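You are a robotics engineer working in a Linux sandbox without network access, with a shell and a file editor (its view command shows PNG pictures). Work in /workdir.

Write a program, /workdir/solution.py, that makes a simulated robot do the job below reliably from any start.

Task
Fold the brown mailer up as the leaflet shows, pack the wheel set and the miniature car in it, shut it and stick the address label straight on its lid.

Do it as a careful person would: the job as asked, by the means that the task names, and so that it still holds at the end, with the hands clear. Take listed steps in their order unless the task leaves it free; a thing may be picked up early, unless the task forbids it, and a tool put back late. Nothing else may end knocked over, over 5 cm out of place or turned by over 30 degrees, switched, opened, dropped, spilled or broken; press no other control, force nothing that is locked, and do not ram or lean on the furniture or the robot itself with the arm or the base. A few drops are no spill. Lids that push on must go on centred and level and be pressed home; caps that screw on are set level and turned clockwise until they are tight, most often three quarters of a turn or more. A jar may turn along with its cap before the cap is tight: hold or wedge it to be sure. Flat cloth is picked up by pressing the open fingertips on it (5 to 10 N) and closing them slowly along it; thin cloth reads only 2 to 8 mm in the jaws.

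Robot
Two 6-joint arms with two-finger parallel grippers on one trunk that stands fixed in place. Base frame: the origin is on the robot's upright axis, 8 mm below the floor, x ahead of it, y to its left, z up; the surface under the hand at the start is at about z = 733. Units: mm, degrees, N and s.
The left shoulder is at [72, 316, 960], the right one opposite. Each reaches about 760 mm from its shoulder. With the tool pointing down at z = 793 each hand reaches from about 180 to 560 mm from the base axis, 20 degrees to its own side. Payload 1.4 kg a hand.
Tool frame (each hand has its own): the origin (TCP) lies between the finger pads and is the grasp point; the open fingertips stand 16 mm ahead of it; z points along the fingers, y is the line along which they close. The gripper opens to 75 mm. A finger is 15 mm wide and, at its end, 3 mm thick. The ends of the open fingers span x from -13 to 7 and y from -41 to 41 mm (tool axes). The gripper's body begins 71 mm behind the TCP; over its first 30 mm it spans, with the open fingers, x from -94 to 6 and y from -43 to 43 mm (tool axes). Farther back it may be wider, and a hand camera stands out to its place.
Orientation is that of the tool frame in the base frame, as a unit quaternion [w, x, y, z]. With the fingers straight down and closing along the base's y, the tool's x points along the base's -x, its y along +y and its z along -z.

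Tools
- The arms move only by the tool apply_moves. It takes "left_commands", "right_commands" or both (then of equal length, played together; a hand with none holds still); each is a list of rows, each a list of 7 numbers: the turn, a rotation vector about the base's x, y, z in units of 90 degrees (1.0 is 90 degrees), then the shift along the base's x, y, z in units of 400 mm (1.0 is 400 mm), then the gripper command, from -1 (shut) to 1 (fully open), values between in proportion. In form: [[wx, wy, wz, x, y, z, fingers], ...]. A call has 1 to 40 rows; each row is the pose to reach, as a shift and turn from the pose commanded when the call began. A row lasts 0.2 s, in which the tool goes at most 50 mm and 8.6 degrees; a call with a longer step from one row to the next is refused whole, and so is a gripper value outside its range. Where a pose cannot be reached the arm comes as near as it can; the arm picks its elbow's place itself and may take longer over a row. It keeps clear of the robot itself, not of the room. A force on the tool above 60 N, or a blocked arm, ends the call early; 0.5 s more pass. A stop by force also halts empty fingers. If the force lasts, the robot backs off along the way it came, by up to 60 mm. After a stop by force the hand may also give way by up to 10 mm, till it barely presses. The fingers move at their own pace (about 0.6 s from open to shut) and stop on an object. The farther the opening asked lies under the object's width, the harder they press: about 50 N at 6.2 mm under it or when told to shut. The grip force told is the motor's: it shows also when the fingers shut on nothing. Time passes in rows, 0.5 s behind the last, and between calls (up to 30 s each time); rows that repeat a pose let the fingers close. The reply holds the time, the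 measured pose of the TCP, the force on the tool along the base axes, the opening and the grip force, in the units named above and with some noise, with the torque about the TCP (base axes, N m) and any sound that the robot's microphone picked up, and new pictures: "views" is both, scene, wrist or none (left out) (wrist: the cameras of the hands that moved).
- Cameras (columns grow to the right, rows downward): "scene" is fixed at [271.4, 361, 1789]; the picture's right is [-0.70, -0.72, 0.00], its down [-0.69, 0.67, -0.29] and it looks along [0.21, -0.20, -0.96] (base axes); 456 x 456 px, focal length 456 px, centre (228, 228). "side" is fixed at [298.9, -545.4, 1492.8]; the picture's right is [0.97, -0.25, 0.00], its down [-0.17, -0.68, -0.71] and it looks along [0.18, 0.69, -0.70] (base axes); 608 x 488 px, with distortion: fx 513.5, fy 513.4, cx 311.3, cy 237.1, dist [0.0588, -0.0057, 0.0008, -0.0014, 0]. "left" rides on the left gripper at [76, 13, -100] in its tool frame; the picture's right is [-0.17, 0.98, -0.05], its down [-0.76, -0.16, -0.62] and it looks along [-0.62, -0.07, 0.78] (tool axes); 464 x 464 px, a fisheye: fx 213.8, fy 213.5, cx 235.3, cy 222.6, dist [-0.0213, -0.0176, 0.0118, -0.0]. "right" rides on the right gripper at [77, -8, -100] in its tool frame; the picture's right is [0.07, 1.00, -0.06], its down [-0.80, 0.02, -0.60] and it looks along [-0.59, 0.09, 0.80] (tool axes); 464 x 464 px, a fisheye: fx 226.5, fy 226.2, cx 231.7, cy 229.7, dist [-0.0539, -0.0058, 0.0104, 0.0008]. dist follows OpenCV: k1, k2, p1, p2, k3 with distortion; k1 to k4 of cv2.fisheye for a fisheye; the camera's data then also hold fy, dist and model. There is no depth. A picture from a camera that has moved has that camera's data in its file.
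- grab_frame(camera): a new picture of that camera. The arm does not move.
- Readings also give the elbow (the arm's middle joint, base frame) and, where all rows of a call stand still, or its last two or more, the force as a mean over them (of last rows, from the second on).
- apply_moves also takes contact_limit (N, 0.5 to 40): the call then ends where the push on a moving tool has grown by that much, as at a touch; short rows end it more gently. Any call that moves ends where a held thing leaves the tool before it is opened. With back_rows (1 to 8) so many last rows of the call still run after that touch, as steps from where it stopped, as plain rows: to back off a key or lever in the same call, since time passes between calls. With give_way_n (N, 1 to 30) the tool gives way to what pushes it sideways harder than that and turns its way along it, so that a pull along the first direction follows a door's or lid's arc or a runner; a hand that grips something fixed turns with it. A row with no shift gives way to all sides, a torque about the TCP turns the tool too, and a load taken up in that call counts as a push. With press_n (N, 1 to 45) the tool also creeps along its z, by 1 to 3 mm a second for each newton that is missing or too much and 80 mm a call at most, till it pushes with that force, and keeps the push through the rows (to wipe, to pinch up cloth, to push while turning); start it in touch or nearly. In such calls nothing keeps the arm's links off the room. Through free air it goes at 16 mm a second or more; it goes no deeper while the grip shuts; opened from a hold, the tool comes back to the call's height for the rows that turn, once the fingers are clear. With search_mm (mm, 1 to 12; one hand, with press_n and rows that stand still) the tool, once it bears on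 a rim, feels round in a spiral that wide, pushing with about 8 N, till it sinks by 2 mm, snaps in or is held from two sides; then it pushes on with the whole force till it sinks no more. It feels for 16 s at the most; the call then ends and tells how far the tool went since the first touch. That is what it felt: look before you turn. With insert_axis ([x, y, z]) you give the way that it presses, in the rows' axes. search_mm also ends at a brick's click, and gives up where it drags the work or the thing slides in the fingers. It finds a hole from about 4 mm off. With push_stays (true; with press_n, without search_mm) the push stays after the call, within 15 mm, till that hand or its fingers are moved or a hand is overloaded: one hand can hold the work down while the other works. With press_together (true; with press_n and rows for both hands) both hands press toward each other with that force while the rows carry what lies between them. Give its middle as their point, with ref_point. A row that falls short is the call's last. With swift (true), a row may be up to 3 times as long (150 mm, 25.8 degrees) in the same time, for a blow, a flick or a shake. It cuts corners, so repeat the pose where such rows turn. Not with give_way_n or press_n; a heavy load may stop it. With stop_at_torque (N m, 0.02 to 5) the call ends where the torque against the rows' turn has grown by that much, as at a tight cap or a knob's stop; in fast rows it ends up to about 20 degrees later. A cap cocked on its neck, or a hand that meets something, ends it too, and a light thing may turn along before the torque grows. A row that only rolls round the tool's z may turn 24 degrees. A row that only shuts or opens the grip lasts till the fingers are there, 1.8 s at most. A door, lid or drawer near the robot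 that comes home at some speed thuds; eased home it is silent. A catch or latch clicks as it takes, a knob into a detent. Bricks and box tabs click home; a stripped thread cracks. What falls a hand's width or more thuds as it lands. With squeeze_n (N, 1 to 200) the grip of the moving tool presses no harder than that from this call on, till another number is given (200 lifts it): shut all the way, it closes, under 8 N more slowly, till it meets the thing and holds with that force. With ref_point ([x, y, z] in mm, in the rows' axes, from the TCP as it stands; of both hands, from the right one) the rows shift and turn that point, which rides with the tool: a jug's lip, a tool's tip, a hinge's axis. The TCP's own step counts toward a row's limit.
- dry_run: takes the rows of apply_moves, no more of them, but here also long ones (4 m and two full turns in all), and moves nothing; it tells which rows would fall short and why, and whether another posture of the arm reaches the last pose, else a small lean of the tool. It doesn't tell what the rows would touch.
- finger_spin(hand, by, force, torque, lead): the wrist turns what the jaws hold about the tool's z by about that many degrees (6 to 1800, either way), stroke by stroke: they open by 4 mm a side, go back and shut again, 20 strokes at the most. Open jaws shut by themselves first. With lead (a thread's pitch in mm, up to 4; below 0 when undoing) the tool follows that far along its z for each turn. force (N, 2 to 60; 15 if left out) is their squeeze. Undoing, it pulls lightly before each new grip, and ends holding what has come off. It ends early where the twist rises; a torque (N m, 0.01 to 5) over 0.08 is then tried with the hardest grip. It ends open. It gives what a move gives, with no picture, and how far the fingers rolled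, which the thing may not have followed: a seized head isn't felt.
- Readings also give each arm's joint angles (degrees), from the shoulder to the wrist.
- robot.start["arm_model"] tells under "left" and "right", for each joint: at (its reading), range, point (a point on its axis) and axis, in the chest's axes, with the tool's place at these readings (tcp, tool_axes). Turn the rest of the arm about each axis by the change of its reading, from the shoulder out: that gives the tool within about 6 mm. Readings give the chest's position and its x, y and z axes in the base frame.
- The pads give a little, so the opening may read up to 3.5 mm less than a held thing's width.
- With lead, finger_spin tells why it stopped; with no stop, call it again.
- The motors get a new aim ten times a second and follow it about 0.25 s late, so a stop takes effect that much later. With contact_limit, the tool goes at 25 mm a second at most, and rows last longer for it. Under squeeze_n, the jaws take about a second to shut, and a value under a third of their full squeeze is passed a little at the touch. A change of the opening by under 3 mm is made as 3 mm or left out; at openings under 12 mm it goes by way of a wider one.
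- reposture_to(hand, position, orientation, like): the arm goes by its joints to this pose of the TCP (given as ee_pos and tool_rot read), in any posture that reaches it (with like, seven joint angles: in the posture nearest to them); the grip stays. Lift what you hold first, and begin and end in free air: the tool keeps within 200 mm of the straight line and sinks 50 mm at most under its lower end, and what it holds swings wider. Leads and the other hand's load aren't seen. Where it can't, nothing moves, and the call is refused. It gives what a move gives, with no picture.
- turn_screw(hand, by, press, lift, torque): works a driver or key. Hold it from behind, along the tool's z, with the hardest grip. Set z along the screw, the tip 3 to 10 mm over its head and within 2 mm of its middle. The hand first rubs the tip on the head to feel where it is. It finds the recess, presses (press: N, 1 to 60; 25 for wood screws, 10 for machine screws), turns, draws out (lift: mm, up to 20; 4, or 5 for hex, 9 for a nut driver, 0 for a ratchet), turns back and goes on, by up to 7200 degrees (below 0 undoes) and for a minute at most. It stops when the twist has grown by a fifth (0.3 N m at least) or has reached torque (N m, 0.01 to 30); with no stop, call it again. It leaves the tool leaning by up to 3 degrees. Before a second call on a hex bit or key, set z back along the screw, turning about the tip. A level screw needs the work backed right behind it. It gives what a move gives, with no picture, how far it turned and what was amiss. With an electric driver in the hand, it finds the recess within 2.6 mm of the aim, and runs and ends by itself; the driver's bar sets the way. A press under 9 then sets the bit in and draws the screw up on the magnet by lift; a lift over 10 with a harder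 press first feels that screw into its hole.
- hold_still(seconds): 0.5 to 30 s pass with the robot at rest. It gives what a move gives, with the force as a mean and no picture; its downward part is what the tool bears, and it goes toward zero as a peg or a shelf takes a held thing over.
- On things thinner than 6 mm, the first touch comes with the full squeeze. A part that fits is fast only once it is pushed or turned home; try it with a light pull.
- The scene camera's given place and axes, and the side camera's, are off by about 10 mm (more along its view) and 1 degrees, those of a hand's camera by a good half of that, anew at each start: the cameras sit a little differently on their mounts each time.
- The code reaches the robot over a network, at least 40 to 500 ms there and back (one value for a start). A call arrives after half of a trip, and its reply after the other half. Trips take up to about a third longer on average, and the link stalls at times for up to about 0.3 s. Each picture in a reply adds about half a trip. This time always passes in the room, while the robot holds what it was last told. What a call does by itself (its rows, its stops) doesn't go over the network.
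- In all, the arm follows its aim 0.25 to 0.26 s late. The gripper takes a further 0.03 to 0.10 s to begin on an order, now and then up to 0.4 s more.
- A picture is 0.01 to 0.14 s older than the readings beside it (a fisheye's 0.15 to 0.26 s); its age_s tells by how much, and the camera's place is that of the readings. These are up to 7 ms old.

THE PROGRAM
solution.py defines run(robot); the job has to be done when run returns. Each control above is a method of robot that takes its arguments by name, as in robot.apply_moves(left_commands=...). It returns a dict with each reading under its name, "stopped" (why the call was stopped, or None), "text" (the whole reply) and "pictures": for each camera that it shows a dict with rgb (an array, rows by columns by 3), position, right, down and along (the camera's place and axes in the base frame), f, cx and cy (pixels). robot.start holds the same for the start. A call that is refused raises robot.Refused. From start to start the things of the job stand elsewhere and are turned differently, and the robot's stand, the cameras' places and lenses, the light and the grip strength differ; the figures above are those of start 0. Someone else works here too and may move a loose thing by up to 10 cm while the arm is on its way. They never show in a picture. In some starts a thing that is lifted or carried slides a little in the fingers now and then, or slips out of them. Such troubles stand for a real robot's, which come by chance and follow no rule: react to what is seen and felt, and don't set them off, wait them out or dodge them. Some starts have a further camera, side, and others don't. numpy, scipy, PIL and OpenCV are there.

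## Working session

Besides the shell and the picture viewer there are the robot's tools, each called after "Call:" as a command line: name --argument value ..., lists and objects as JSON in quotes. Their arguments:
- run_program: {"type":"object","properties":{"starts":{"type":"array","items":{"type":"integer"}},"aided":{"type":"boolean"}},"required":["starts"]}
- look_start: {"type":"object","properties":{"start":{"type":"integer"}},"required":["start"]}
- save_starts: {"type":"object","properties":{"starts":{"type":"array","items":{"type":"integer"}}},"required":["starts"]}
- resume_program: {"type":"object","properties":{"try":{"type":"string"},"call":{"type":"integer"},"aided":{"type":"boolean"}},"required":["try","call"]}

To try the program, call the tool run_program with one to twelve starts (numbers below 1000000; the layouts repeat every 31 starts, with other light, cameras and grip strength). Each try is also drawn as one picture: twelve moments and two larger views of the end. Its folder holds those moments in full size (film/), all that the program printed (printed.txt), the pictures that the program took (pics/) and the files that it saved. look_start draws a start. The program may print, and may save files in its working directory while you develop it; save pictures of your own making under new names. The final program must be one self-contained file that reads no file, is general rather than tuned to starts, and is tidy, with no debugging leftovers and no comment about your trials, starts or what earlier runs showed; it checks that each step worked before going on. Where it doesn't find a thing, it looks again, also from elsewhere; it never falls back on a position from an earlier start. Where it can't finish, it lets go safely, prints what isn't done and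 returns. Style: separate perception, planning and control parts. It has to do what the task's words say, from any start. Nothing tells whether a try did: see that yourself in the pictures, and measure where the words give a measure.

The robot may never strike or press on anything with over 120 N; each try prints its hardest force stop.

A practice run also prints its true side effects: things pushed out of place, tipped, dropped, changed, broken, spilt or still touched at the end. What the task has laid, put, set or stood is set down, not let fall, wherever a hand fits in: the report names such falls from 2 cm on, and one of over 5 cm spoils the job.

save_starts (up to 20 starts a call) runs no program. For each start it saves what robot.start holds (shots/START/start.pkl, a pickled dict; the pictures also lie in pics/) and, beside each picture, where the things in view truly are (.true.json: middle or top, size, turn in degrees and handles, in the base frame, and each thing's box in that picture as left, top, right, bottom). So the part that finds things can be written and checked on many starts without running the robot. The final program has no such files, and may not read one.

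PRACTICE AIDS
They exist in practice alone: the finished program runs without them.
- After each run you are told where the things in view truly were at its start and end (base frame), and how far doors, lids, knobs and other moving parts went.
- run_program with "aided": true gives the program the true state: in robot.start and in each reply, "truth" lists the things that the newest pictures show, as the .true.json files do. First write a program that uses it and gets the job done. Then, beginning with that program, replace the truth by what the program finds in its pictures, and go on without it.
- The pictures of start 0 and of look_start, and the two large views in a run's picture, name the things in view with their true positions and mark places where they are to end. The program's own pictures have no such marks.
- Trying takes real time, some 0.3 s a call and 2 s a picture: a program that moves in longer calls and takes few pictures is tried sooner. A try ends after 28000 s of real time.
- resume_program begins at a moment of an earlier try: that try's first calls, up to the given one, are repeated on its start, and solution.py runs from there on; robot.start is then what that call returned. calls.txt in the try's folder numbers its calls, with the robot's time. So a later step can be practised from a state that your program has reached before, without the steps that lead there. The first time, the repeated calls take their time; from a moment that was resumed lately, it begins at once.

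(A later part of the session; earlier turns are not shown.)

View /workdir/runs/127_start304/film.png

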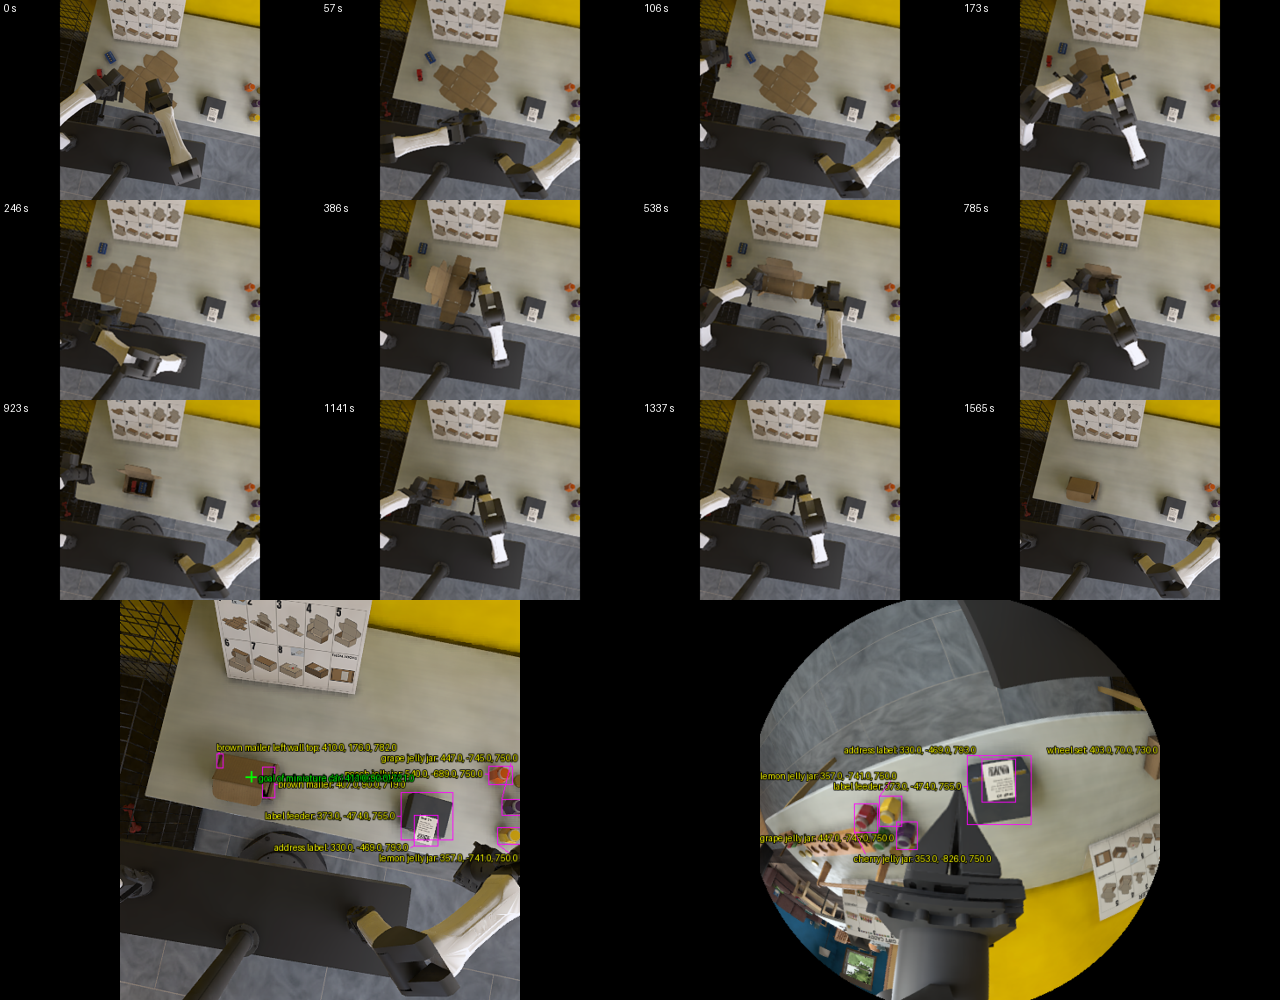

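```bash
cd /workdir && cat src/70_job.py
```

```text
# =====================================================================================================
# The job: looking and moving
# =====================================================================================================

class Worker:
    """Knows the arms and what has been seen so far; looks at things and plays moves."""

    def __init__(self, robot):
        self.robot, self.arms = robot, Arms(robot)
        self.calibration, self.palettes = Calibration(), {}
        self.mailer, self.table, self.goods = None, None, {}
        self.hold, self.pinch = None, None

    @property
    def table_height(self):
        return self.mailer.pose.p[2] if self.mailer else USUAL_TABLE_HEIGHT

    def play(self, moves, frame=None):
        for move in moves:
            steps = [step.within(frame or self.mailer.pose) for step in move.steps]
            if move.firm:
                self.arms.push_through(move.hand, steps)
            elif move.steered:
                self.arms.steer_through(move.hand, steps, move.steered)
            else:
                self.arms.move({move.hand: steps}, **move.options)
            if self.arms[move.hand].tip.gap(self.arms[move.hand].aim)[0] > (40 if move.steps[-1].push.any() else 25):
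                raise Mishap('the %s hand did not get to its place' % move.hand)

    def retire(self, *hands):
        self.arms.move({hand: [Step(resting(hand, self.table_height), 0)] for hand in hands}, FAST)

    def let_go(self, hand, height=95, grip=None):
        """Eases off, opens to the given width and rises to that height over the table."""
        pose = self.arms[hand].aim
        self.arms.move({hand: [pose, Step(pose, grip)]}, SLOW, rest=2 if grip else 0, squeeze_n=FULL_SQUEEZE)
        if pose.p[2] < self.table_height + height:
            self.arms.move({hand: [Pose((*pose.p[:2], self.table_height + height), pose.R)]}, BRISK)

    def take_hold(self, moves):
        """Holds the mailer in this way, unless it is held so already."""
        if self.hold is not moves:
            self.release_hold()
            self.play(moves)
            self.hold = moves

    def release_hold(self, height=95):
        """The hand opens, as shut fingers may cling to the card; one that grips leaves the way it came, one that presses rises."""
        hold, self.hold = self.hold, None
        if hold and any('squeeze_n' in move.options for move in hold):
            hand, way_in = hold[0].hand, hold[0].steps + hold[1].steps
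            self.let_go(hand, 0, way_in[0].grip)
            self.play([Move(hand, way_in[::-1], BRISK)], self.arms[hand].aim @ way_in[-1].pose.inverse())
        elif hold:
            self.let_go(hold[0].hand, height, max(hold[0].steps[0].grip or 0, 12))
        if hold and height > 90:
            self.arms.settle(hold[0].hand)

    @staticmethod
    def tries(complaint, count=3):
        yield from range(count)
        raise Failure(complaint)

    @contextmanager
    def guarded(self):
        """After a mishap both hands come clear, so that the step can be looked at and tried again."""
        try:
            yield
        except Mishap as mishap:
            print('Backing off:', mishap)
            self.come_clear()

    def come_clear(self):
        """Both hands stop pushing where they are, open, rise (over the lid, if they are near it) and retire."""
        holder = self.hold[0].hand if self.hold else RIGHT
        with suppress(Mishap):
            self.arms.move({hand: [self.arms[hand].tip] for hand in HANDS}, SLOW)
        for least_height in (120, 120, 0):
            for hand in (OTHER[holder], holder):
                with suppress(Mishap):
                    if hand == holder:
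                        self.release_hold(0)
                with suppress(Mishap):
                    self.rise_clear(hand)
                with suppress(Mishap):
                    if self.arms[hand].tip.p[2] > self.table_height + least_height:
                        self.retire(hand)
                        self.arms.settle(hand)
            if all(self.arms[hand].tip.gap(resting(hand, self.table_height))[0] < 30 for hand in HANDS):
                return

    def rise_clear(self, hand):
        near_lid = self.mailer and self.mailer.angles.get('back', 0) > 30 and self.mailer.pose.gap(self.arms[hand].tip)[0] < 280
        has_label = hand == RIGHT and self.pinch
        self.let_go(hand, 250 if near_lid else 130, None if has_label else min(OPEN, self.arms[hand].width + 25))

    def look(self, views):
        """Takes the hands to these poses and gives their pictures."""
        if any(self.arms[hand].in_doubt for hand in views):
            self.arms.move({hand: [pose] for hand, pose in views.items()}, FAST)
            for hand in views:
                self.arms.settle(hand)
        reply = self.arms.move({hand: [Step(pose, 0)] for hand, pose in views.items()}, FAST, rest=4, views='wrist')
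        return [self.picture(hand, reply) for hand in views]

    def picture(self, hand, reply=None):
        if not reply or hand not in reply['pictures']:
            reply = self.robot.grab_frame(camera=hand)
        return Picture(reply['pictures'][hand], self.arms[hand])

    def look_down_at(self, hand, target, distance, lean=15):
        homeward = unit((arm_foot(hand) - target)[:2])
        return self.look({hand: viewing(self.arms[hand].errors, target, distance, homeward, -lean * homeward)})[0]

    def inspect(self, hands, target, expected=None, spread=25):
        """Measures the mailer anew; the panels in `expected` have been bent to about these angles."""
        expected = expected or {}
        before = {name: int(self.mailer.angles.get(name, 0)) for name in expected}
        ranges = {name: (min(before[name], angle - spread), max(before[name], angle + spread)) for name, angle in expected.items()}
        leans = ((-18, 28), (4, 46)) if expected else ((-15, 28),)
        guess, fits = self.mailer.folded(expected), []
        for attempt in self.tries('the mailer could not be made out', 4):
            pictures = []
            for ahead, aside in leans:
                pictures += self.look({hand: viewing(self.arms[hand].errors, guess.pose @ target, 210 + 20 * attempt, -X,
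                                                     (ahead - 6 * attempt, (aside - 4 * attempt) * SIDE[hand])) for hand in hands})
            fits.append(self.fit(pictures, guess, ranges))
            best = max(fits, key=lambda fit: fit.agreement)
            if best.good and (best.agreement > 0.62 - 0.06 * attempt or not guess.angles):
                self.mailer = best.mailer
                return self.mailer.angles
            guess = Mailer(best.mailer.pose, guess.angles)

    def fit(self, pictures, expected, ranges):
        return MailerFit(pictures, self.palettes, self.table, expected, ranges)

    def sight_blank(self, picture):
        """A sighting of the flat blank, near where it is thought to be or else anywhere; None if it doesn't show."""
        for search in (False, True) if picture.hand in self.palettes else (True,):
            blank = search_blank(picture, self.table_height) if search else self.mailer
            palette = self.palettes.get(picture.hand) or Palette(picture, blank)
            sighting = Sighting(picture, palette, blank)
            if sighting.good:
                self.palettes[picture.hand], self.mailer = palette, blank
                return sighting
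        return None

    def find_blank(self):
        for hand, x, y in ((RIGHT, 440, 20), (LEFT, 460, 180), (RIGHT, 420, -160), (LEFT, 560, 60)):
            self.retire(OTHER[hand])
            if self.sight_blank(self.look_down_at(hand, vec(x, y, self.table_height), 300)):
                return
        raise Failure('the flat mailer was not found')

    def calibrate(self, views, distance):
        """Looks at the flat blank from many sides; this tells the errors of the arms and where it lies."""
        for _ in self.tries('the pictures of the flat mailer do not agree'):
            pictures, sightings = [], []
            for hand in (RIGHT, LEFT):
                self.retire(OTHER[hand])
                for view in calibration_views(self.arms[hand].errors, self.mailer, views, distance):
                    with self.guarded():
                        pictures += self.look({hand: view})
                        sightings.append(self.sight_blank(pictures[-1]))
            shift = self.calibration.add(self.mailer.pose, [sighting for sighting in sightings if sighting])
            if shift:
                break
            self.find_blank()
        self.mailer = Mailer(self.calibration.places[-1])
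        for hand in HANDS:
            self.arms[hand].recalibrate(self.calibration.errors[hand])
        for picture in pictures:
            picture.pose = picture.posture.camera_pose(self.calibration.errors[picture.hand])
        for thing in [self.table, self.table.feeder, *self.goods.values()] if self.table else ():
            thing.pose = shift @ thing.pose
        return pictures

    def locate_feeder(self, near):
        for attempt in self.tries('the label feeder was not found', 4):
            spot = near + ((0, 0, 0), (0, 0, 0), (80, -120, 0), (-60, -150, 0))[attempt]
            picture = self.look_down_at(RIGHT, spot + FEEDER_SIZE[2] * Z, 200 if attempt else 170)
            feeder, score = search_feeder([picture], self.palettes, spot, 260)
            if score > 0.45:
                return feeder

    def locate_label(self):
        """The label on the feeder, or None."""
        for distance in (90, 120, 150):
            if not self.pinch:
                self.table.feeder = self.locate_feeder(self.table.feeder.pose.p)
            guess = self.table.feeder.pose @ Pose(LABEL_ON_FEEDER)
            label = fit_label(self.look_down_at(RIGHT, guess.p, distance, 0), guess)
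            if label:
                return label
        return None

    def sight_label(self, expected):
        """The label against its place on the lid, or None; seen from over the middle, a bend doesn't seem a skew."""
        for view in islice((view for view in LABEL_VIEWS if self.arms.can_reach(LEFT, self.mailer.pose @ view)), 3):
            picture, = self.look({LEFT: self.mailer.pose @ view})
            fit = self.fit([picture], self.mailer, {})
            place = (fit.mailer if fit.good else self.mailer).pose @ LABEL_PLACE
            label = fit_label(picture, place @ expected)
            if label:
                return place.inverse() @ label
        return None

    def locate_good(self, name):
        """Looks closely at where a good was last seen, and round the left of the table if it isn't there."""
        spots = [self.table.pose @ spot for spot in ((130, -150, 0), (360, -150, 0), (130, -400, 0), (360, -400, 0), (40, -250, 0), (200, -600, 0))]
        spots = ([self.goods[name].pose.p] if name in self.goods else []) + spots
        for _ in self.tries('the %s was not found' % name, len(spots)):
            spot = spots.pop(0)
            height = 280 if np.linalg.norm(spot - self.mailer.pose.p) < 240 and self.mailer.angles else 170
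            good = find_good(name, self.look_down_at(LEFT, spot, height), self.palettes[LEFT], self.table, spot, 250)
            if good:
                self.goods[name] = good
                if np.linalg.norm(good.pose.p - spot) < 60:
                    return good
                spots.insert(0, good.pose.p)


# =====================================================================================================
# The job: its steps
# =====================================================================================================

class Job(Worker):
    def __init__(self, robot):
        super().__init__(robot)
        self.loads, self.stations, self.quarter_turn = {}, {}, []

    def survey(self):
        self.find_blank()
        pictures = self.calibrate(FIRST_VIEWS, 250)
        pictures.append(self.look_down_at(LEFT, self.mailer.pose.p + (40, 300, 0), 260))
        feeder = self.locate_feeder(search_feeder(pictures, self.palettes, self.mailer.pose.p + (60, -350, 0), 320)[0].pose.p)
        self.table = find_table(pictures, self.palettes, self.mailer, feeder)
        self.plan()
        for name in PACKING_PLACES:
            for picture in pictures[::-1]:
                good = find_good(name, picture, self.palettes[picture.hand], self.table, self.table.pose @ (230, -250, 0), 330)
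                if good:
                    self.goods[name] = good
                    break
            else:
                self.locate_good(name)

    def plan(self):
        places = [level_pose(x, y, self.table_height, yaw) @ LABEL_PLACE for x, y, yaw in ((430, 80, FACING), (460, 140, FACING + 10))]
        self.loads = workloads(plan_pinch(self.arms[RIGHT].errors, self.table.feeder.pose @ Pose(LABEL_ON_FEEDER), places))
        self.stations = plan_stations(self.loads, self.table)
        self.quarter_turn = plan_turn(Mailer(self.stations['long walls'], WALLS_UP), self.stations['right ears'], self.table)

    def others(self, name):
        return [good for other, good in self.goods.items() if other != name]

    def pick_up(self, name):
        """Takes a good in the left hand and lifts it a little."""
        reserve, blocked = JOINT_RESERVE, []
        for _ in self.tries('the %s could not be picked up' % name, 8):
            good = self.locate_good(name)
            box = [Block(self.mailer.pose @ part.pose, part.size) for part in OPEN_BOX if 'back' in self.mailer.angles]
            grasp = plan_grasp(self.arms[LEFT].errors, good, self.others(name) + box + [self.table.crate], reserve, blocked)
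            with self.guarded():
                if not grasp:
                    self.play(rake(good), Pose())
                    continue
                blocked.append(grasp.pose)
                self.play(straddle_good(grasp), Pose())
                if self.arms[LEFT].tip.p[2] > grasp.pose.p[2] + 7:
                    raise Mishap('the hand came down on something')
                blocked.pop()
                self.play(grip_good(grasp), Pose())
                if self.arms[LEFT].width > 0.5 * good.size[1]:
                    self.arms.move({LEFT: [grasp.pose.shifted(15 * Z)]}, SLOW, carrying=True)
                    return grasp
                self.let_go(LEFT, grip=grasp.opening)
            reserve += 1

    def carry(self, grasp, path, goal):
        """Carries the held good along a path and sets it down; where the way is barred, it is put back."""
        hand = self.arms[LEFT]
        try:
            self.play(lower_good(path, goal), Pose())
        except Mishap as mishap:
            if hand.width < 10 or 'left the tool' in str(mishap):
                raise
            passed, goal = path[:np.argmin([hand.tip.gap(pose)[0] for pose in path])], grasp.pose
            aloft = Pose((*hand.tip.p[:2], self.table_height + 100), hand.tip.R)
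            self.play(lower_good([aloft, *passed[::-1], goal.shifted(20 * Z)], goal), Pose())
< truncated lines 293-339 >
... slid into place', 12):
            if self.is_at('long walls', lenience):
                break
            lenience += 0.5 * self.is_at('long walls', 3)
            strokes = plan_strokes(self.mailer.pose, self.stations['long walls'], self.table)
            self.clear_the_way([pose for _, route in strokes for pose in route])
            with self.guarded():
                self.stroke(*strokes[0])
            self.inspect(HANDS, BALANCE_POINT)
        self.clear_the_way([self.mailer.pose])
        self.calibrate(WORKING_VIEWS, 210)

    def stroke(self, cage, route):
        """The fingertips feel for the table and then barely press on it, so that they slide freely."""
        def both(speed, *stops, **options):
            paths = {hand: [cage.step(hand, pose, felt[hand] + w, *more) for pose, w, *more in stops] for hand in HANDS}
            return self.arms.move(paths, speed, **options)

        def feel():
            return {hand: np.clip(self.arms[hand].tip.p[2] - self.table_height, -8, 6) for hand in HANDS}

        def strayed(pose):
            return np.any(self.mailer.pose.gap(pose) > vec(25, 12))

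        self.inspect(HANDS, BALANCE_POINT)
        if strayed(route[0]):
            return
        pose, felt = self.mailer.pose, dict.fromkeys(HANDS, 0.0)
        both(FAST, (pose, 100, 10), (pose, 30, 10))
        both(SLOW, (pose, 0, 10), (pose, -4, 10, 3), rest=2)
        felt = feel()
        both(CREEP, (pose, -4, 10), (pose, -4, 0), rest=1)
        for start in range(1, len(route), 5):
            poses, felt = route[start:start + 5], feel()
            reply, pose = both(SLOW, *[(pose, -4, 0) for pose in poses], rest=2, views='wrist'), poses[-1]
            fit = self.fit([self.picture(hand, reply) for hand in HANDS], Mailer(pose), {})
            self.mailer = fit.mailer if fit.good else Mailer(pose)
            if strayed(pose) or not fit.good:
                break
        both(SLOW, (pose, 2, 3), (pose, 20, 5))
        both(FAST, (pose, 120, 10))

    def prise_up(self, hand, panel, name, target, hold=None):
        for attempt in self.tries('the %s could not be bent up' % name, 7):
            if self.mailer.angles.get(name, 0) > 8:
                return
            with self.guarded():
                if hold:
                    self.take_hold(hold)
                self.inspect([hand], target)
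                self.play(prise(hand, panel, attempt))
            self.inspect([hand], target, {name: 16}, spread=16)

    def prise_edges(self):
        for hand, panel, target in ((LEFT, 'flap', (0, 150, 0)), (RIGHT, 'front', (0, -40, 0))):
            self.retire(OTHER[hand])
            self.prise_up(hand, panel, panel, target)

    def fold_back_wall(self):
        self.play([beside_long_wall(LEFT)])
        for attempt in self.tries('the back wall does not stay up', 4):
            with self.guarded():
                if self.mailer.angles.get('back', 0) < 55:
                    self.take_hold(HOLD_FOR_LID)
                    self.inspect([LEFT], (0, 150, 0))
                    self.play(take_flap())
                    if self.arms[LEFT].width < CARD / 4:
                        raise Mishap('the fingers missed the flap')
                    self.play(swing_lid())
                    self.release_hold(12)
                self.take_hold(HOLD_FOR_BACK_WALL)
                self.play(set_back_wall(1 + 0.3 * attempt))
                self.release_hold()
            angle = self.inspect(HANDS, (0, 50, 40), {'back': 88, 'lid': 0, 'flap': -10, 'left back ear': -25, 'right back ear': -25})['back']
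            self.play([beside_long_wall(LEFT)])
            if angle > 85 - attempt:
                return

    def fold_front_wall(self):
        self.play([beside_long_wall(RIGHT)])
        for attempt in self.tries('the front wall does not stay up', 4):
            with self.guarded():
                self.take_hold(HOLD_FOR_FRONT_WALL)
                self.play(set_front_wall(1 + 0.3 * attempt))
            if self.inspect([RIGHT], (0, -110, 20), {'front': 88, 'left front ear': -25, 'right front ear': -25})['front'] > 85 - attempt:
                return

    def bring_to(self, station, lenience=1.0):
        """Slides the box by its front wall; tells whether that was needed."""
        goal = self.stations[station]
        for attempt in self.tries('the mailer could not be moved into place', 5):
            if self.is_at(station, lenience + attempt / 3):
                return attempt > 0
            with self.guarded():
                self.release_hold()
                self.retire(RIGHT)
                if self.mailer.angles.get('flap', 0) > 30:
                    self.play([beside_end(LEFT)])
                self.take_hold(GRIP_FOR_TURNING)
                held = GRIP_FOR_TURNING[-1].steps[-1]
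                self.arms.move({LEFT: [held.within(pose) for pose in plan_turn(self.mailer, goal, self.table)]}, BRISK, rest=1)
                self.mailer = Mailer(goal, self.mailer.angles)
                self.release_hold()
            self.inspect(HANDS, (0, 0, 30))

    def fold_ears(self, hand, station):
        """The edge of the end wall is lifted first, while the ears still leave room for that."""
        hold, target = HOLD_BY_FLAT_END[OTHER[hand]], (60 * END[hand], 0, 20)
        self.release_hold()
        self.bring_to(station)
        self.play([beside_end(hand)])
        self.prise_up(hand, 'inner', hand + ' inner', (100 * END[hand], 0, 10), hold)
        for _ in self.tries('the %s ears do not stay in' % hand, 4):
            loose = [wall for wall in ('back', 'front') if self.mailer.angles['%s %s ear' % (hand, wall)] < 60]
            if not loose:
                return
            self.bring_to(station, 3)
            with self.guarded():
                self.take_hold(hold)
                for wall in loose:
                    self.play(fold_ear(hand, wall))
            self.inspect([hand], target, {'%s %s ear' % (hand, wall): 95 for wall in loose}, spread=10)

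    def fold_right_ears(self):
        self.fold_ears(RIGHT, 'right ears')

    def fold_left_ears(self):
        self.fold_ears(LEFT, LEFT)
        self.take_hold(HOLD_BY_FLAT_END[RIGHT])
        self.play(draw_walls_in(LEFT) + [beside_end(LEFT)])

    def roll_left_wall(self):
        self.lock_end_wall(LEFT, HOLD_FOR_ROLLING)

    def roll_right_wall(self):
        self.release_hold()
        self.bring_to(RIGHT)
        self.play([beside_end(RIGHT)])
        self.lock_end_wall(RIGHT, HOLD_BY_LEFT_WALL)

    def lock_end_wall(self, hand, hold):
        panels = [hand + ' ' + panel for panel in ('outer', 'top', 'inner')]
        for _ in self.tries('the %s end wall does not lock' % hand, 4):
            if self.mailer.angles.get(panels[0], 0) > 80:
                return
            self.bring_to(hand, 3)
            self.arms.sounds, lying = '', self.mailer.angles.get(panels[0], 0) < 25
            with self.guarded():
                self.take_hold(hold)
                self.inspect([hand], (100 * END[hand], 0, 10), {panels[2]: 16} if lying else None, spread=16)
                if lying:
                    self.prise_up(hand, 'inner', panels[2], (100 * END[hand], 0, 10), hold)
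                self.play(roll_end_wall(hand, lying))
                self.press_tabs_home(hand)
                self.play(leave_end_wall(hand))
            if 'click' in self.arms.sounds:
                self.mailer = self.mailer.folded(dict.fromkeys(held_by_tabs(hand), 89.5))
                self.inspect([hand], (70 * END[hand], 0, 20))
            else:
                self.inspect([hand], (100 * END[hand], 0, 20), dict(zip(panels, (52, 36, 68))), 20)

    def press_tabs_home(self, hand):
        for force in (42, 46, 50, 50):
            self.play(squeeze_end_wall(hand))
            for up in range(2, 15, 2):
                if self.arms[hand].width > 10.2:
                    self.play(ease_end_wall(hand, up))
            if self.arms[hand].squeeze > 14:
                self.play(loosen_on_end_wall(hand))
            self.play(press_end_wall(hand, force) + square_end_wall(hand))
            if 'click' in self.arms.sounds:
                return

    def pack(self):
        self.release_hold()
        self.bring_to('packing')
        self.retire(RIGHT)
        for _ in self.tries('the goods could not be packed', 8):
            self.inspect([LEFT], (-20, 0, 20))
            if self.bring_to('packing', 3):
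                self.retire(RIGHT)
            picture, = self.look({LEFT: self.mailer.pose @ pointing((55, -15, 135), -X, (-10, -12))})
            seen = {name: find_inside(name, picture, self.palettes[LEFT], self.mailer) for name in PACKING_PLACES}
            outside = [name for name, u in seen.items() if u is None]
            self.play([beside_end(LEFT)])
            if not outside:
                return
            self.goods = {name: self.goods[name] for name in outside if name in self.goods}
            usual = PACKING_PLACES[outside[0]]
            self.pack_good(outside[0], -usual if any(u and u * usual > 0 for u in seen.values()) else usual)

    def pack_good(self, name, u):
        grasp, box = self.pick_up(name), self.mailer.pose
        if not grasp.fits_box:
            return self.park(name, grasp, self.swept())
        inside = packing_pose(u, grasp)
        with self.guarded():
            self.carry(grasp, [box @ pose for pose in way_into_box(box.inverse() @ grasp.pose, inside)], box @ inside)

    def crease_lid(self):
        """Bends the tuck flap and the wings about square to the upright lid."""
        bent = {'lid': 0, 'flap': int(self.mailer.angles['flap'])}
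        for _ in self.tries('the flap and the wings do not stay bent', 8):
            angles = self.inspect(HANDS, (0, 0, 60), bent)
            slack = [hand for hand in HANDS if angles.get(hand + ' wing', 0) < 80]
            if angles['flap'] < 45:
                hand, moves, bent = LEFT, crease_flap(self.mailer.lid_lean, angles['flap']), {'lid': 0, 'flap': 65}
            elif slack:
                hand, moves, bent = slack[0], crease_wing(slack[0]), {'lid': 0, slack[0] + ' wing': 92}
            else:
                return
            self.bring_to('packing', 3)
            with self.guarded():
                self.play([beside_end(hand), beside_end(OTHER[hand])])
                self.take_hold(HOLD_BY_FRONT_WALL[OTHER[hand]])
                self.play(moves)
                self.release_hold()

    def shut(self):
        """A lid that is ajar is pressed down again; one that has sprung half open is raised and tucked in anew."""
        for attempt in self.tries('the lid does not stay shut', 5):
            with self.guarded():
                if 25 < self.mailer.lid_lean < 70:
                    self.work_on_lid(raise_lid(self.mailer.lid_lean, self.mailer.angles['flap']))
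                    self.crease_lid()
                if self.mailer.lid_lean < 70:
                    self.bring_to('closing')
                    self.work_on_lid(tuck_flap_in(self.mailer.lid_lean, self.mailer.angles['flap'], 119 + 2 * attempt) + press_lid())
                else:
                    self.play([beside_end(RIGHT), Move(LEFT, [Step(Pose((-15, -35, 130), OVER_LID), 56)], FAST)] + press_lid())
                self.play(leave_lid())
            self.inspect(HANDS, (0, 0, 40), {'lid': 90, 'flap': 90})
            if self.mailer.lid_lean > 87 - 3 * attempt:
                return

    def work_on_lid(self, moves):
        self.play([beside_end(hand) for hand in HANDS])
        self.take_hold(HOLD_BY_RIGHT_RIM)
        self.play(moves + LEAVE_RIGHT_RIM)
        self.release_hold(130)

    def stick_label(self):
        """Holds the label square over the lid, lays it down and pins its far end."""
        for attempt in self.tries('the label could not be taken from the feeder', 4):
            feeder_empty = (attempt or not self.pinch) and not self.peel_label()
            self.inspect([LEFT], (0, 0, 40))
            self.play(BESIDE_LABEL)
            if self.square_label(self.mailer.pose @ LABEL_PLACE) or feeder_empty:
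                break
        self.play(self.pinch.lay() + PIN_LABEL, self.mailer.pose @ LABEL_PLACE)

    def peel_label(self):
        """Takes the label from the feeder, with a last look from close by; tells whether it was still there."""
        self.retire(LEFT)
        label = self.locate_label()
        if label:
            pinch = plan_pinch(self.arms[RIGHT].errors, label, [self.mailer.pose @ LABEL_PLACE])
            hover, *moves = pinch.peel()
            self.play([hover], label)
            self.play(moves, fit_label(self.picture(RIGHT), label) or label)
            self.pinch = pinch
        elif not self.pinch:
            raise Failure('there is no label on the feeder')
        return bool(label)

    def square_label(self, place):
        """Tells whether the label is in the fingers."""
        for attempt in range(4):
            self.play(self.pinch.show(), place)
            seen = self.sight_label(self.pinch.shown)
            if not seen:
                return attempt > 0
            if np.all(self.pinch.correct(seen) < (12, 1)):
                break
        return True

    def smooth_label(self):
        """A label that has stayed on the fingers is laid down again."""
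        for attempt in self.tries('the label does not stay on the lid'):
            if attempt:
                self.stick_label()
            place, pinch, self.pinch = self.mailer.pose @ LABEL_PLACE, self.pinch, None
            self.play(pinch.leave() if pinch else [], place)
            self.let_go(LEFT)
            self.retire(RIGHT)
            self.play(SMOOTH_LABEL, place)
            seen = self.sight_label(Pose())
            if seen:
                break
            self.pinch = pinch
        if abs(seen.yaw) > 4:
            raise Failure('the label lies askew on the lid')

    STEPS = {survey: 'finding the things', slide_blank: 'laying the flat mailer out', prise_edges: 'lifting its edges',
             fold_back_wall: 'the back wall', fold_front_wall: 'the front wall', fold_right_ears: 'the right ears',
             fold_left_ears: 'the left ears', roll_left_wall: 'the left end wall', roll_right_wall: 'the right end wall',
             pack: 'packing the goods', crease_lid: 'bending the flap and the wings', shut: 'shutting the lid',
             stick_label: 'sticking the label on', smooth_label: 'smoothing the label down straight'}

    def do(self, step):
        for _ in self.tries('the arms were stopped again and again'):
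            with self.guarded():
                return step(self)


def run(robot):
    job = Job(robot)
    undone = dict(Job.STEPS)
    try:
        for step in Job.STEPS:
            job.do(step)
            del undone[step]
    except Exception as error:
        print('Stopped: %s. Not done: %s.' % (error, ', '.join(undone.values())))
    job.come_clear()
```

```bash
cd /workdir && cat src/dev.py exp/g.py; cat o.sh; ls runs/127_start304; ls tools
```

```text
# ---- practice harness -------------------------------------------------------------------------------
import pickle, os, sys, time, io, contextlib, traceback
np.set_printoptions(precision=1, suppress=True, linewidth=220)
SHORT={'back wall':'B','front wall':'F','lid':'lid','tuck flap':'flap'}
for _n,_s in (('left','l'),('right','r')):
    SHORT.update({_n+' back ear':_s+'be',_n+' front ear':_s+'fe',_n+' outer wall':_s+'O',_n+' wall top':_s+'T',_n+' inner wall':_s+'I',_n+' lid wing':_s+'W'})
def truth_of(reply):
    T={t['name']:t for t in reply.get('truth',[])}
    ang={SHORT[n[13:]]:t['now'] for n,t in T.items() if 'now' in t and n[13:] in SHORT}
    return T,ang
def truth_line(reply):
    T,ang=truth_of(reply); m=T.get('brown mailer')
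    return ('box %s %.0f t%d '%([int(x) for x in m['centre']],m['yaw'],m.get('tilt',0)) if m else '')+' '.join('%s=%.0f'%(k,ang[k]) for k in SHORT.values() if abs(ang.get(k,0))>=1)
class Tap:
    def __init__(s,robot):
        s._r=robot; s.said=''; s.when=0; s.start=robot.start; s.Refused=robot.Refused; s.n=0; s.last=s.moved=robot.start; s.nmoved=0; s.f=open('calls.pkl','wb'); pickle.dump(('start',{},robot.start),s.f)
    def __getattr__(s,name):
        def call(**kw):
            r=getattr(s._r,name)(**kw); s.n+=1; s.last=r
            if 'left_ee_pos' in r: s.moved=r; s.nmoved=s.n
            pickle.dump((name,kw,r),s.f); s.f.flush()
            extra=[l for l in r['text'].split('\n') if not l.startswith(('t:','left_','right_','chest','left joints allow','right joints allow','taken','stops so far'))]
            if extra and name!='dry_run' and not (extra[0][:30]==s.said and s.n<s.when+4): print('#%d'%s.n,re.sub(r', approached as far as the arm can: row \d+|the arm would |; the commanded pose.*','','; '.join(extra))[:120])
            if extra: s.said,s.when=extra[0][:30],s.n
            return r
        return call
def harness(body):
    def run(robot):
        with open('out.txt','w',buffering=1) as f, contextlib.redirect_stdout(f):
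            try: body(Tap(robot))
            except Exception: print(*[l.strip()[:150] for l in traceback.format_exc(limit=-3,chain=False).split('\n')[1:] if l.strip(' ~^') and not l.startswith('    ')],sep=' | ')
    return run
def offline(arms,run):
    cal=pickle.load(open('/workdir/cal_off.pkl','rb'))
    for h in HANDS:
        x=cal[(run,h)]; arms[h].errors=ArmErrors(h,np.r_[x[:6]+x[18:24]*[0,1,1,0,0,0],x[12:18],-x[24:30],x[30:33],x[42:44],x[6:12]]); arms[h].take_reading_as_aim()
def tool(p,x_dir,lean=(0,0,0)):
    x=unit(x_dir); return Pose(p,turn(lean)@np.array([x,np.cross(-Z,x),-Z]).T)
def true_box(reply):
    T,_=truth_of(reply); m=T['brown mailer']; a=[0];b=[m['centre'][0]+1j*m['centre'][1]]
    for k,v in {'back wall':53.5j,'front wall':-53.5j,'left outer wall':-88.3,'right outer wall':88.3}.items():
        t=T.get('brown mailer '+k)
        if t: a.append(v); b.append(t['pivot'][0]+1j*t['pivot'][1])
    a=np.array(a);b=np.array(b); yaw=m['yaw']
    if len(a)>2: yaw+=np.clip(wrap(np.degrees(np.angle(((b-b.mean())*np.conj(a-a.mean())).sum()))-yaw),-.5,.5)*.7
    c=(b-a*np.exp(1j*np.radians(yaw))).mean()
    return level_pose(c.real,c.imag,(m['centre'][2]+sum(m['foot_top_z']))/3,yaw)

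import glob
def _key(r): return '%.2f_%.1f_%.1f'%(r['t'],r['left_ee_pos'][0],r['right_ee_pos'][1])
class _P(pickle.Pickler):
    def persistent_id(s,o): return 'robot' if isinstance(o,Tap) else ('cls:'+o.__name__ if isinstance(o,type) and globals().get(o.__name__) is o and o.__module__==Pose.__module__ else None)
class _U(pickle.Unpickler):
    def persistent_load(s,i): return s.robot if i=='robot' else globals()[i[4:]]
def checkpoint(robot,name,state):
    with open('ck_%s.pkl'%_key(robot.moved),'wb') as f: _P(f).dump((name,robot.nmoved,state))
    print('== checkpoint',name,'call',robot.nmoved,'t=%.0f'%robot.moved['t'])
def restore(robot):
    if robot.start['t']==0: return None,None
    k=np.array(_key(robot.start).split('_'),float); fs=sorted(glob.glob('/workdir/runs/*/ck_*.pkl'))[::-1]
    d=[np.abs((np.array(os.path.basename(f)[3:-4].split('_'),float)-k)).sum() for f in fs]; f=fs[int(np.argmin(d))]
    u=_U(open(f,'rb')); u.robot=robot; name,robot.n,state=u.load(); print('resumed',name,f.split('/')[3],'%.2f'%min(d)); robot.nmoved=robot.n
    return name,state
def aimed(p,along,x_dir):
    z=unit(along); x=unit(np.asarray(x_dir,float)-z*(z@np.asarray(x_dir,float))); return Pose(p,np.array([x,np.cross(z,x),z]).T)
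class Lab:
    def __init__(s,robot):
        s.robot=robot; s.arms=Arms(robot); s.box=true_box(robot.last); s.z=s.box.p[2]; offline(s.arms,'004_start18' if s.z>725 else '004_start8')
    def see(s):
        if 'brown mailer' not in truth_of(s.robot.moved)[0]: return
        b=true_box(s.robot.moved); s.box=level_pose(b.p[0],b.p[1],s.z,b.yaw); s.ang=truth_of(s.robot.moved)[1]
    def mv(s,h,P,speed=SLOW,tag=None,**k):
        paths=P if h is None else {h:P}; out={}
        for g,P in paths.items():
            P=[p if isinstance(p,Step) else Step(p) for p in P]; out[g]=[Step(s.box@p.pose,p.grip,s.box.R@p.push,p.contact) for p in P]
            lean=max(s.arms[g].errors.within_reach(p.pose).gap(p.pose)[1] for p in out[g])
            if lean>3: print('LEAN',g,tag,'%.0f'%lean)
        r=s.arms.move(out,speed,**k)
        if tag: s.show(tag,*paths)
        return r
    def at(s,h): return s.box.inverse()@s.arms[h].aim
    def up(s,h,w,grip=None):
        a=s.at(h); s.mv(h,[a,Step(Pose((a.p[0],a.p[1],w),a.R),grip)],BRISK)
    def show(s,tag,*hs):
        b=s.box; print('#%d'%s.robot.n,tag,*['%s %s e%s F%s w%.0f'%(h[0],(b.inverse()@s.arms[h].tip.p).round().astype(int),(b.R.T@(s.arms[h].tip.p-s.arms[h].aim.p)).round().astype(int),(-b.R.T@s.arms[h].force).round().astype(int),s.arms[h].width) for h in hs],truth_line(s.robot.moved))
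def stages(*S):
    @harness
    def run(robot):
        name,lab=restore(robot); lab=lab or Lab(robot); names=[f.__name__ for f in S]
        for f in S[names.index(name)+1 if name in names else 0:]:
            lab.see(); f(lab); checkpoint(robot,f.__name__,lab)
    return run

Step.contact=np.zeros(3)

LONG={'B':'back','F':'front','lid':'lid','flap':'flap'}
for _n,_s in (('left','l'),('right','r')): LONG.update({_s+'be':_n+' back ear',_s+'fe':_n+' front ear',_s+'O':_n+' outer',_s+'T':_n+' top',_s+'I':_n+' inner',_s+'W':_n+' wing'})
USE_TRUTH=False
class DevJob(Job):
    def __init__(s,robot):
        super().__init__(robot); s.ang={}; s.W=Pose(); s.tb=None; s.nfit=0; s.note()
    def note(s):
        T,a=truth_of(s.robot.moved); s.ang.update(a)
        if 'brown mailer' in T: s.tb=true_box(s.robot.moved); s.tilt=T['brown mailer'].get('tilt',0)
    def play(s,moves,frame=None):
        for m in moves:
            before=dict(s.ang); b=s.tb; super().play([m],frame); s.note(); H=s.arms[m.hand]; R=(frame or s.mailer.pose).R.T
            ch=' '.join('%s=%.0f'%(k,v) for k,v in s.ang.items() if abs(v-before.get(k,0))>=2); e=R@(H.tip.p-H.aim.p)
            if b and (s.tb.gap(b)[0]>6 or s.tb.gap(b)[1]>3 or s.tilt>2) and not (frame and frame.p[0]>100 and s.tb.gap(frame)[0]<12 and s.tilt<3): ch+=' moved%s t%d'%(difference(b,s.tb)[[0,1,5]].round().astype(int),s.tilt)
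            t=truth_of(s.robot.moved)[0].get('address label')
            if t and s.verbose and frame and frame.p[2]>s.table_height+50: ch+=' label%s %.0f t%d'%((frame.inverse()@(s.W@t['centre'])).round().astype(int),t['yaw']+s.W.yaw-frame.yaw,t['tilt'])
            if (ch and s.verbose) or (abs(m.steps[-1].pose.p[0]+15)<.1 and m.steps[-1].push.any() and 40<m.steps[-1].grip<60) or 'moved' in ch or np.abs(e).max()>10: print('   #%d %s%s e%s F%s w%.0f'%(s.robot.n,m.hand[0],m.steps[-1].pose.p.round().astype(int),e.round().astype(int),(-R@H.force).round().astype(int),H.width),ch)
    def calibrate(s,v,d):
        P=super().calibrate(v,d); s.note()
        if s.tb: s.W=s.mailer.pose@s.tb.inverse(); print('blank',s.mailer.pose.p,'%.0f'%s.mailer.pose.yaw,'off',(s.mailer.pose.p-s.tb.p),'%.1f'%s.W.yaw)
        if s.calibration.cost>(100 if s.table else 40): print('cal cost %.0f'%s.calibration.cost)
        if not s.table: s.dump('survey',P,s.mailer)
        return P
    def dump(s,name,P,*more):
        Q=[copy(p) for p in P]
        for p in Q: p.rgb=p.rgb.astype(np.uint8); p.tint=p.light=p.clear=None
        with open(name+'.pkl','wb') as f: _P(f).dump((Q,s.palettes,*more))
    def fit(s,P,expected,ranges):
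        s.note(); f=super().fit(P,expected,ranges); true=s.tb and Mailer(s.W@s.tb,{LONG[k]:v for k,v in s.ang.items() if abs(v)>=1 or LONG[k] in expected.angles})
        if true: true.pose.p[2]=s.table_height
        s.dump('fit_%03d'%s.robot.n,P,expected,ranges,true)
        if not true: print(' #%d fit %.2f'%(s.robot.n,f.agreement),f.mailer.pose.p[:2],'%.0f'%f.mailer.pose.yaw,*['%s=%.0f'%(k,f.mailer.angles[n]) for k,n in LONG.items() if n in ranges]); return f
        d=difference(true.pose,f.mailer.pose)[[0,1,5]]; off={k:f.mailer.angles.get(n,0) for k,n in LONG.items() if n in ranges and abs(f.mailer.angles[n])>5 and abs(f.mailer.angles[n]-s.ang.get(k,0))>4 or k in truth_of(s.robot.moved)[1] and k[1:] not in 'TI' and abs(f.mailer.angles.get(n,0)-s.ang.get(k,0))>8}
        off={k:v for k,v in off.items() if not (k=='flap' and (s.ang.get(k,0)<0 or s.ang.get('lid',0)>80) or k[1:] in('be','fe') and s.ang.get(k[0]+'O',0)>85)}
        if off or np.abs(d).max()>4 or f.agreement<(.6 if expected.angles else .5): print(' #%d fit %.2f'%(s.robot.n,f.agreement),d.round().astype(int),*['%s=%.0f(%.0f)'%(k,v,s.ang.get(k,0)) for k,v in off.items()])
        if USE_TRUTH: f=type('F',(),dict(mailer=Mailer(f.mailer.pose if np.abs(d).max()<3 or not expected.angles else true.pose,true.angles),good=True))
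        return f
    def locate_good(s,name):
        g=super().locate_good(name); t=truth_of(s.robot.moved)[0].get(name)
        if t and (np.abs((g.pose.p-s.W@t['centre'])[:2]).max()>6 or abs(wrap(g.pose.yaw-t['yaw'],180))>5): print(' #%d'%s.robot.n,name[:5],g.pose.p[:2].round(),'%.0f'%g.pose.yaw,g.size[:2].round(),*(('err',(g.pose.p-s.W@t['centre'])[:2],'%.0f'%wrap(g.pose.yaw-t['yaw'],180)) if t else ()))
        return g
    def survey(s):
        super().survey(); t=s.table; print('table',t.pose.p,'%.0f'%t.pose.yaw,t.depth,'feeder',t.feeder.pose.p[:2],'%.0f'%t.feeder.pose.yaw,'stations',*['%d,%d,%.0f:%.0f'%(*p.p[:2],p.yaw,s.loads[n].cost(p,t)) for n,p in s.stations.items()])
_fl=fit_label
def fit_label(p,pose):
    l=_fl(p,pose); print('label',p.hand[0],l and difference(pose,l)[[0,1,5]]); return l
LAST=None
VERBOSE=''.split()
HOLDS=lambda: {**{k:v for k,v in globals().items() if k.startswith(('HOLD_','GRIP_')) and isinstance(v,list)},**HOLD_BY_FRONT_WALL,**{'flat'+k:v for k,v in HOLD_BY_FLAT_END.items()}}
@harness
def run(robot):
    name,J=restore(robot); J=J or DevJob(robot); names=[f.__name__ for f in Job.STEPS]
    if name: J.pinch=getattr(J,'pinch',None); J.hold=HOLDS().get(J.hold_name)
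    if name=='survey' or name and not getattr(J,'quarter_turn',None): J.plan()
    for n in names[names.index(name)+1 if name else 0:]:
        J.verbose=n in VERBOSE; J.do(getattr(type(J),n)); J.hold_name=next((k for k,v in HOLDS().items() if v is J.hold),None); checkpoint(robot,n,J)
        if n==LAST: return
    J.come_clear()
#!/bin/bash
cd /workdir; n=${1:-$(ls -d runs/* | tail -1 | cut -c6-8)}; for d in runs/${n}*; do echo; echo "=== $d"; sed -e 's/^== checkpoint \(.*\) call \([0-9]*\).*/[\1 \2]/' -e '/^calibration/d' -e '/heard: click, click$/d' -e '/l\[ -90 -100  102/d' -e '/^blank/d' -e 's/File "solution.py", line [0-9]*, in //g' -e 's/  */ /g' -e 's/\[ /[/g' -e '/^#[0-9]* hardest press/d' -e 's/\[fold_/[/; s/\[roll_/[/' $d/out.txt | cut -c1-150 | tail -n ${2:-400} | awk '/^\[/{printf "%s",$0; p=1; next} {if(p)print ""; p=0; print}'; done
calls.txt
film
film.png
pics
printed.txt
solution.py
ana.py
avg.py
bodyfit.py
cal1.py
cal2.py
cal3.py
cal4.py
common.py
cz.py
ed.py
flex.py
gd.py
gmap.py
gr.py
jump.py
l210.py
lag.py
layouts.py
lb.py
lf.py
lf2.py
lint.py
lock.py
lock2.py
mock.py
mont.py
mv.py
plan.py
pp.py
pr.py
res.py
side.py
sitemap.py
tc.py
tfit.py
tg2.py
tgoods.py
tl.py
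ttable.py
tv.py
vfit.py
why.py
```

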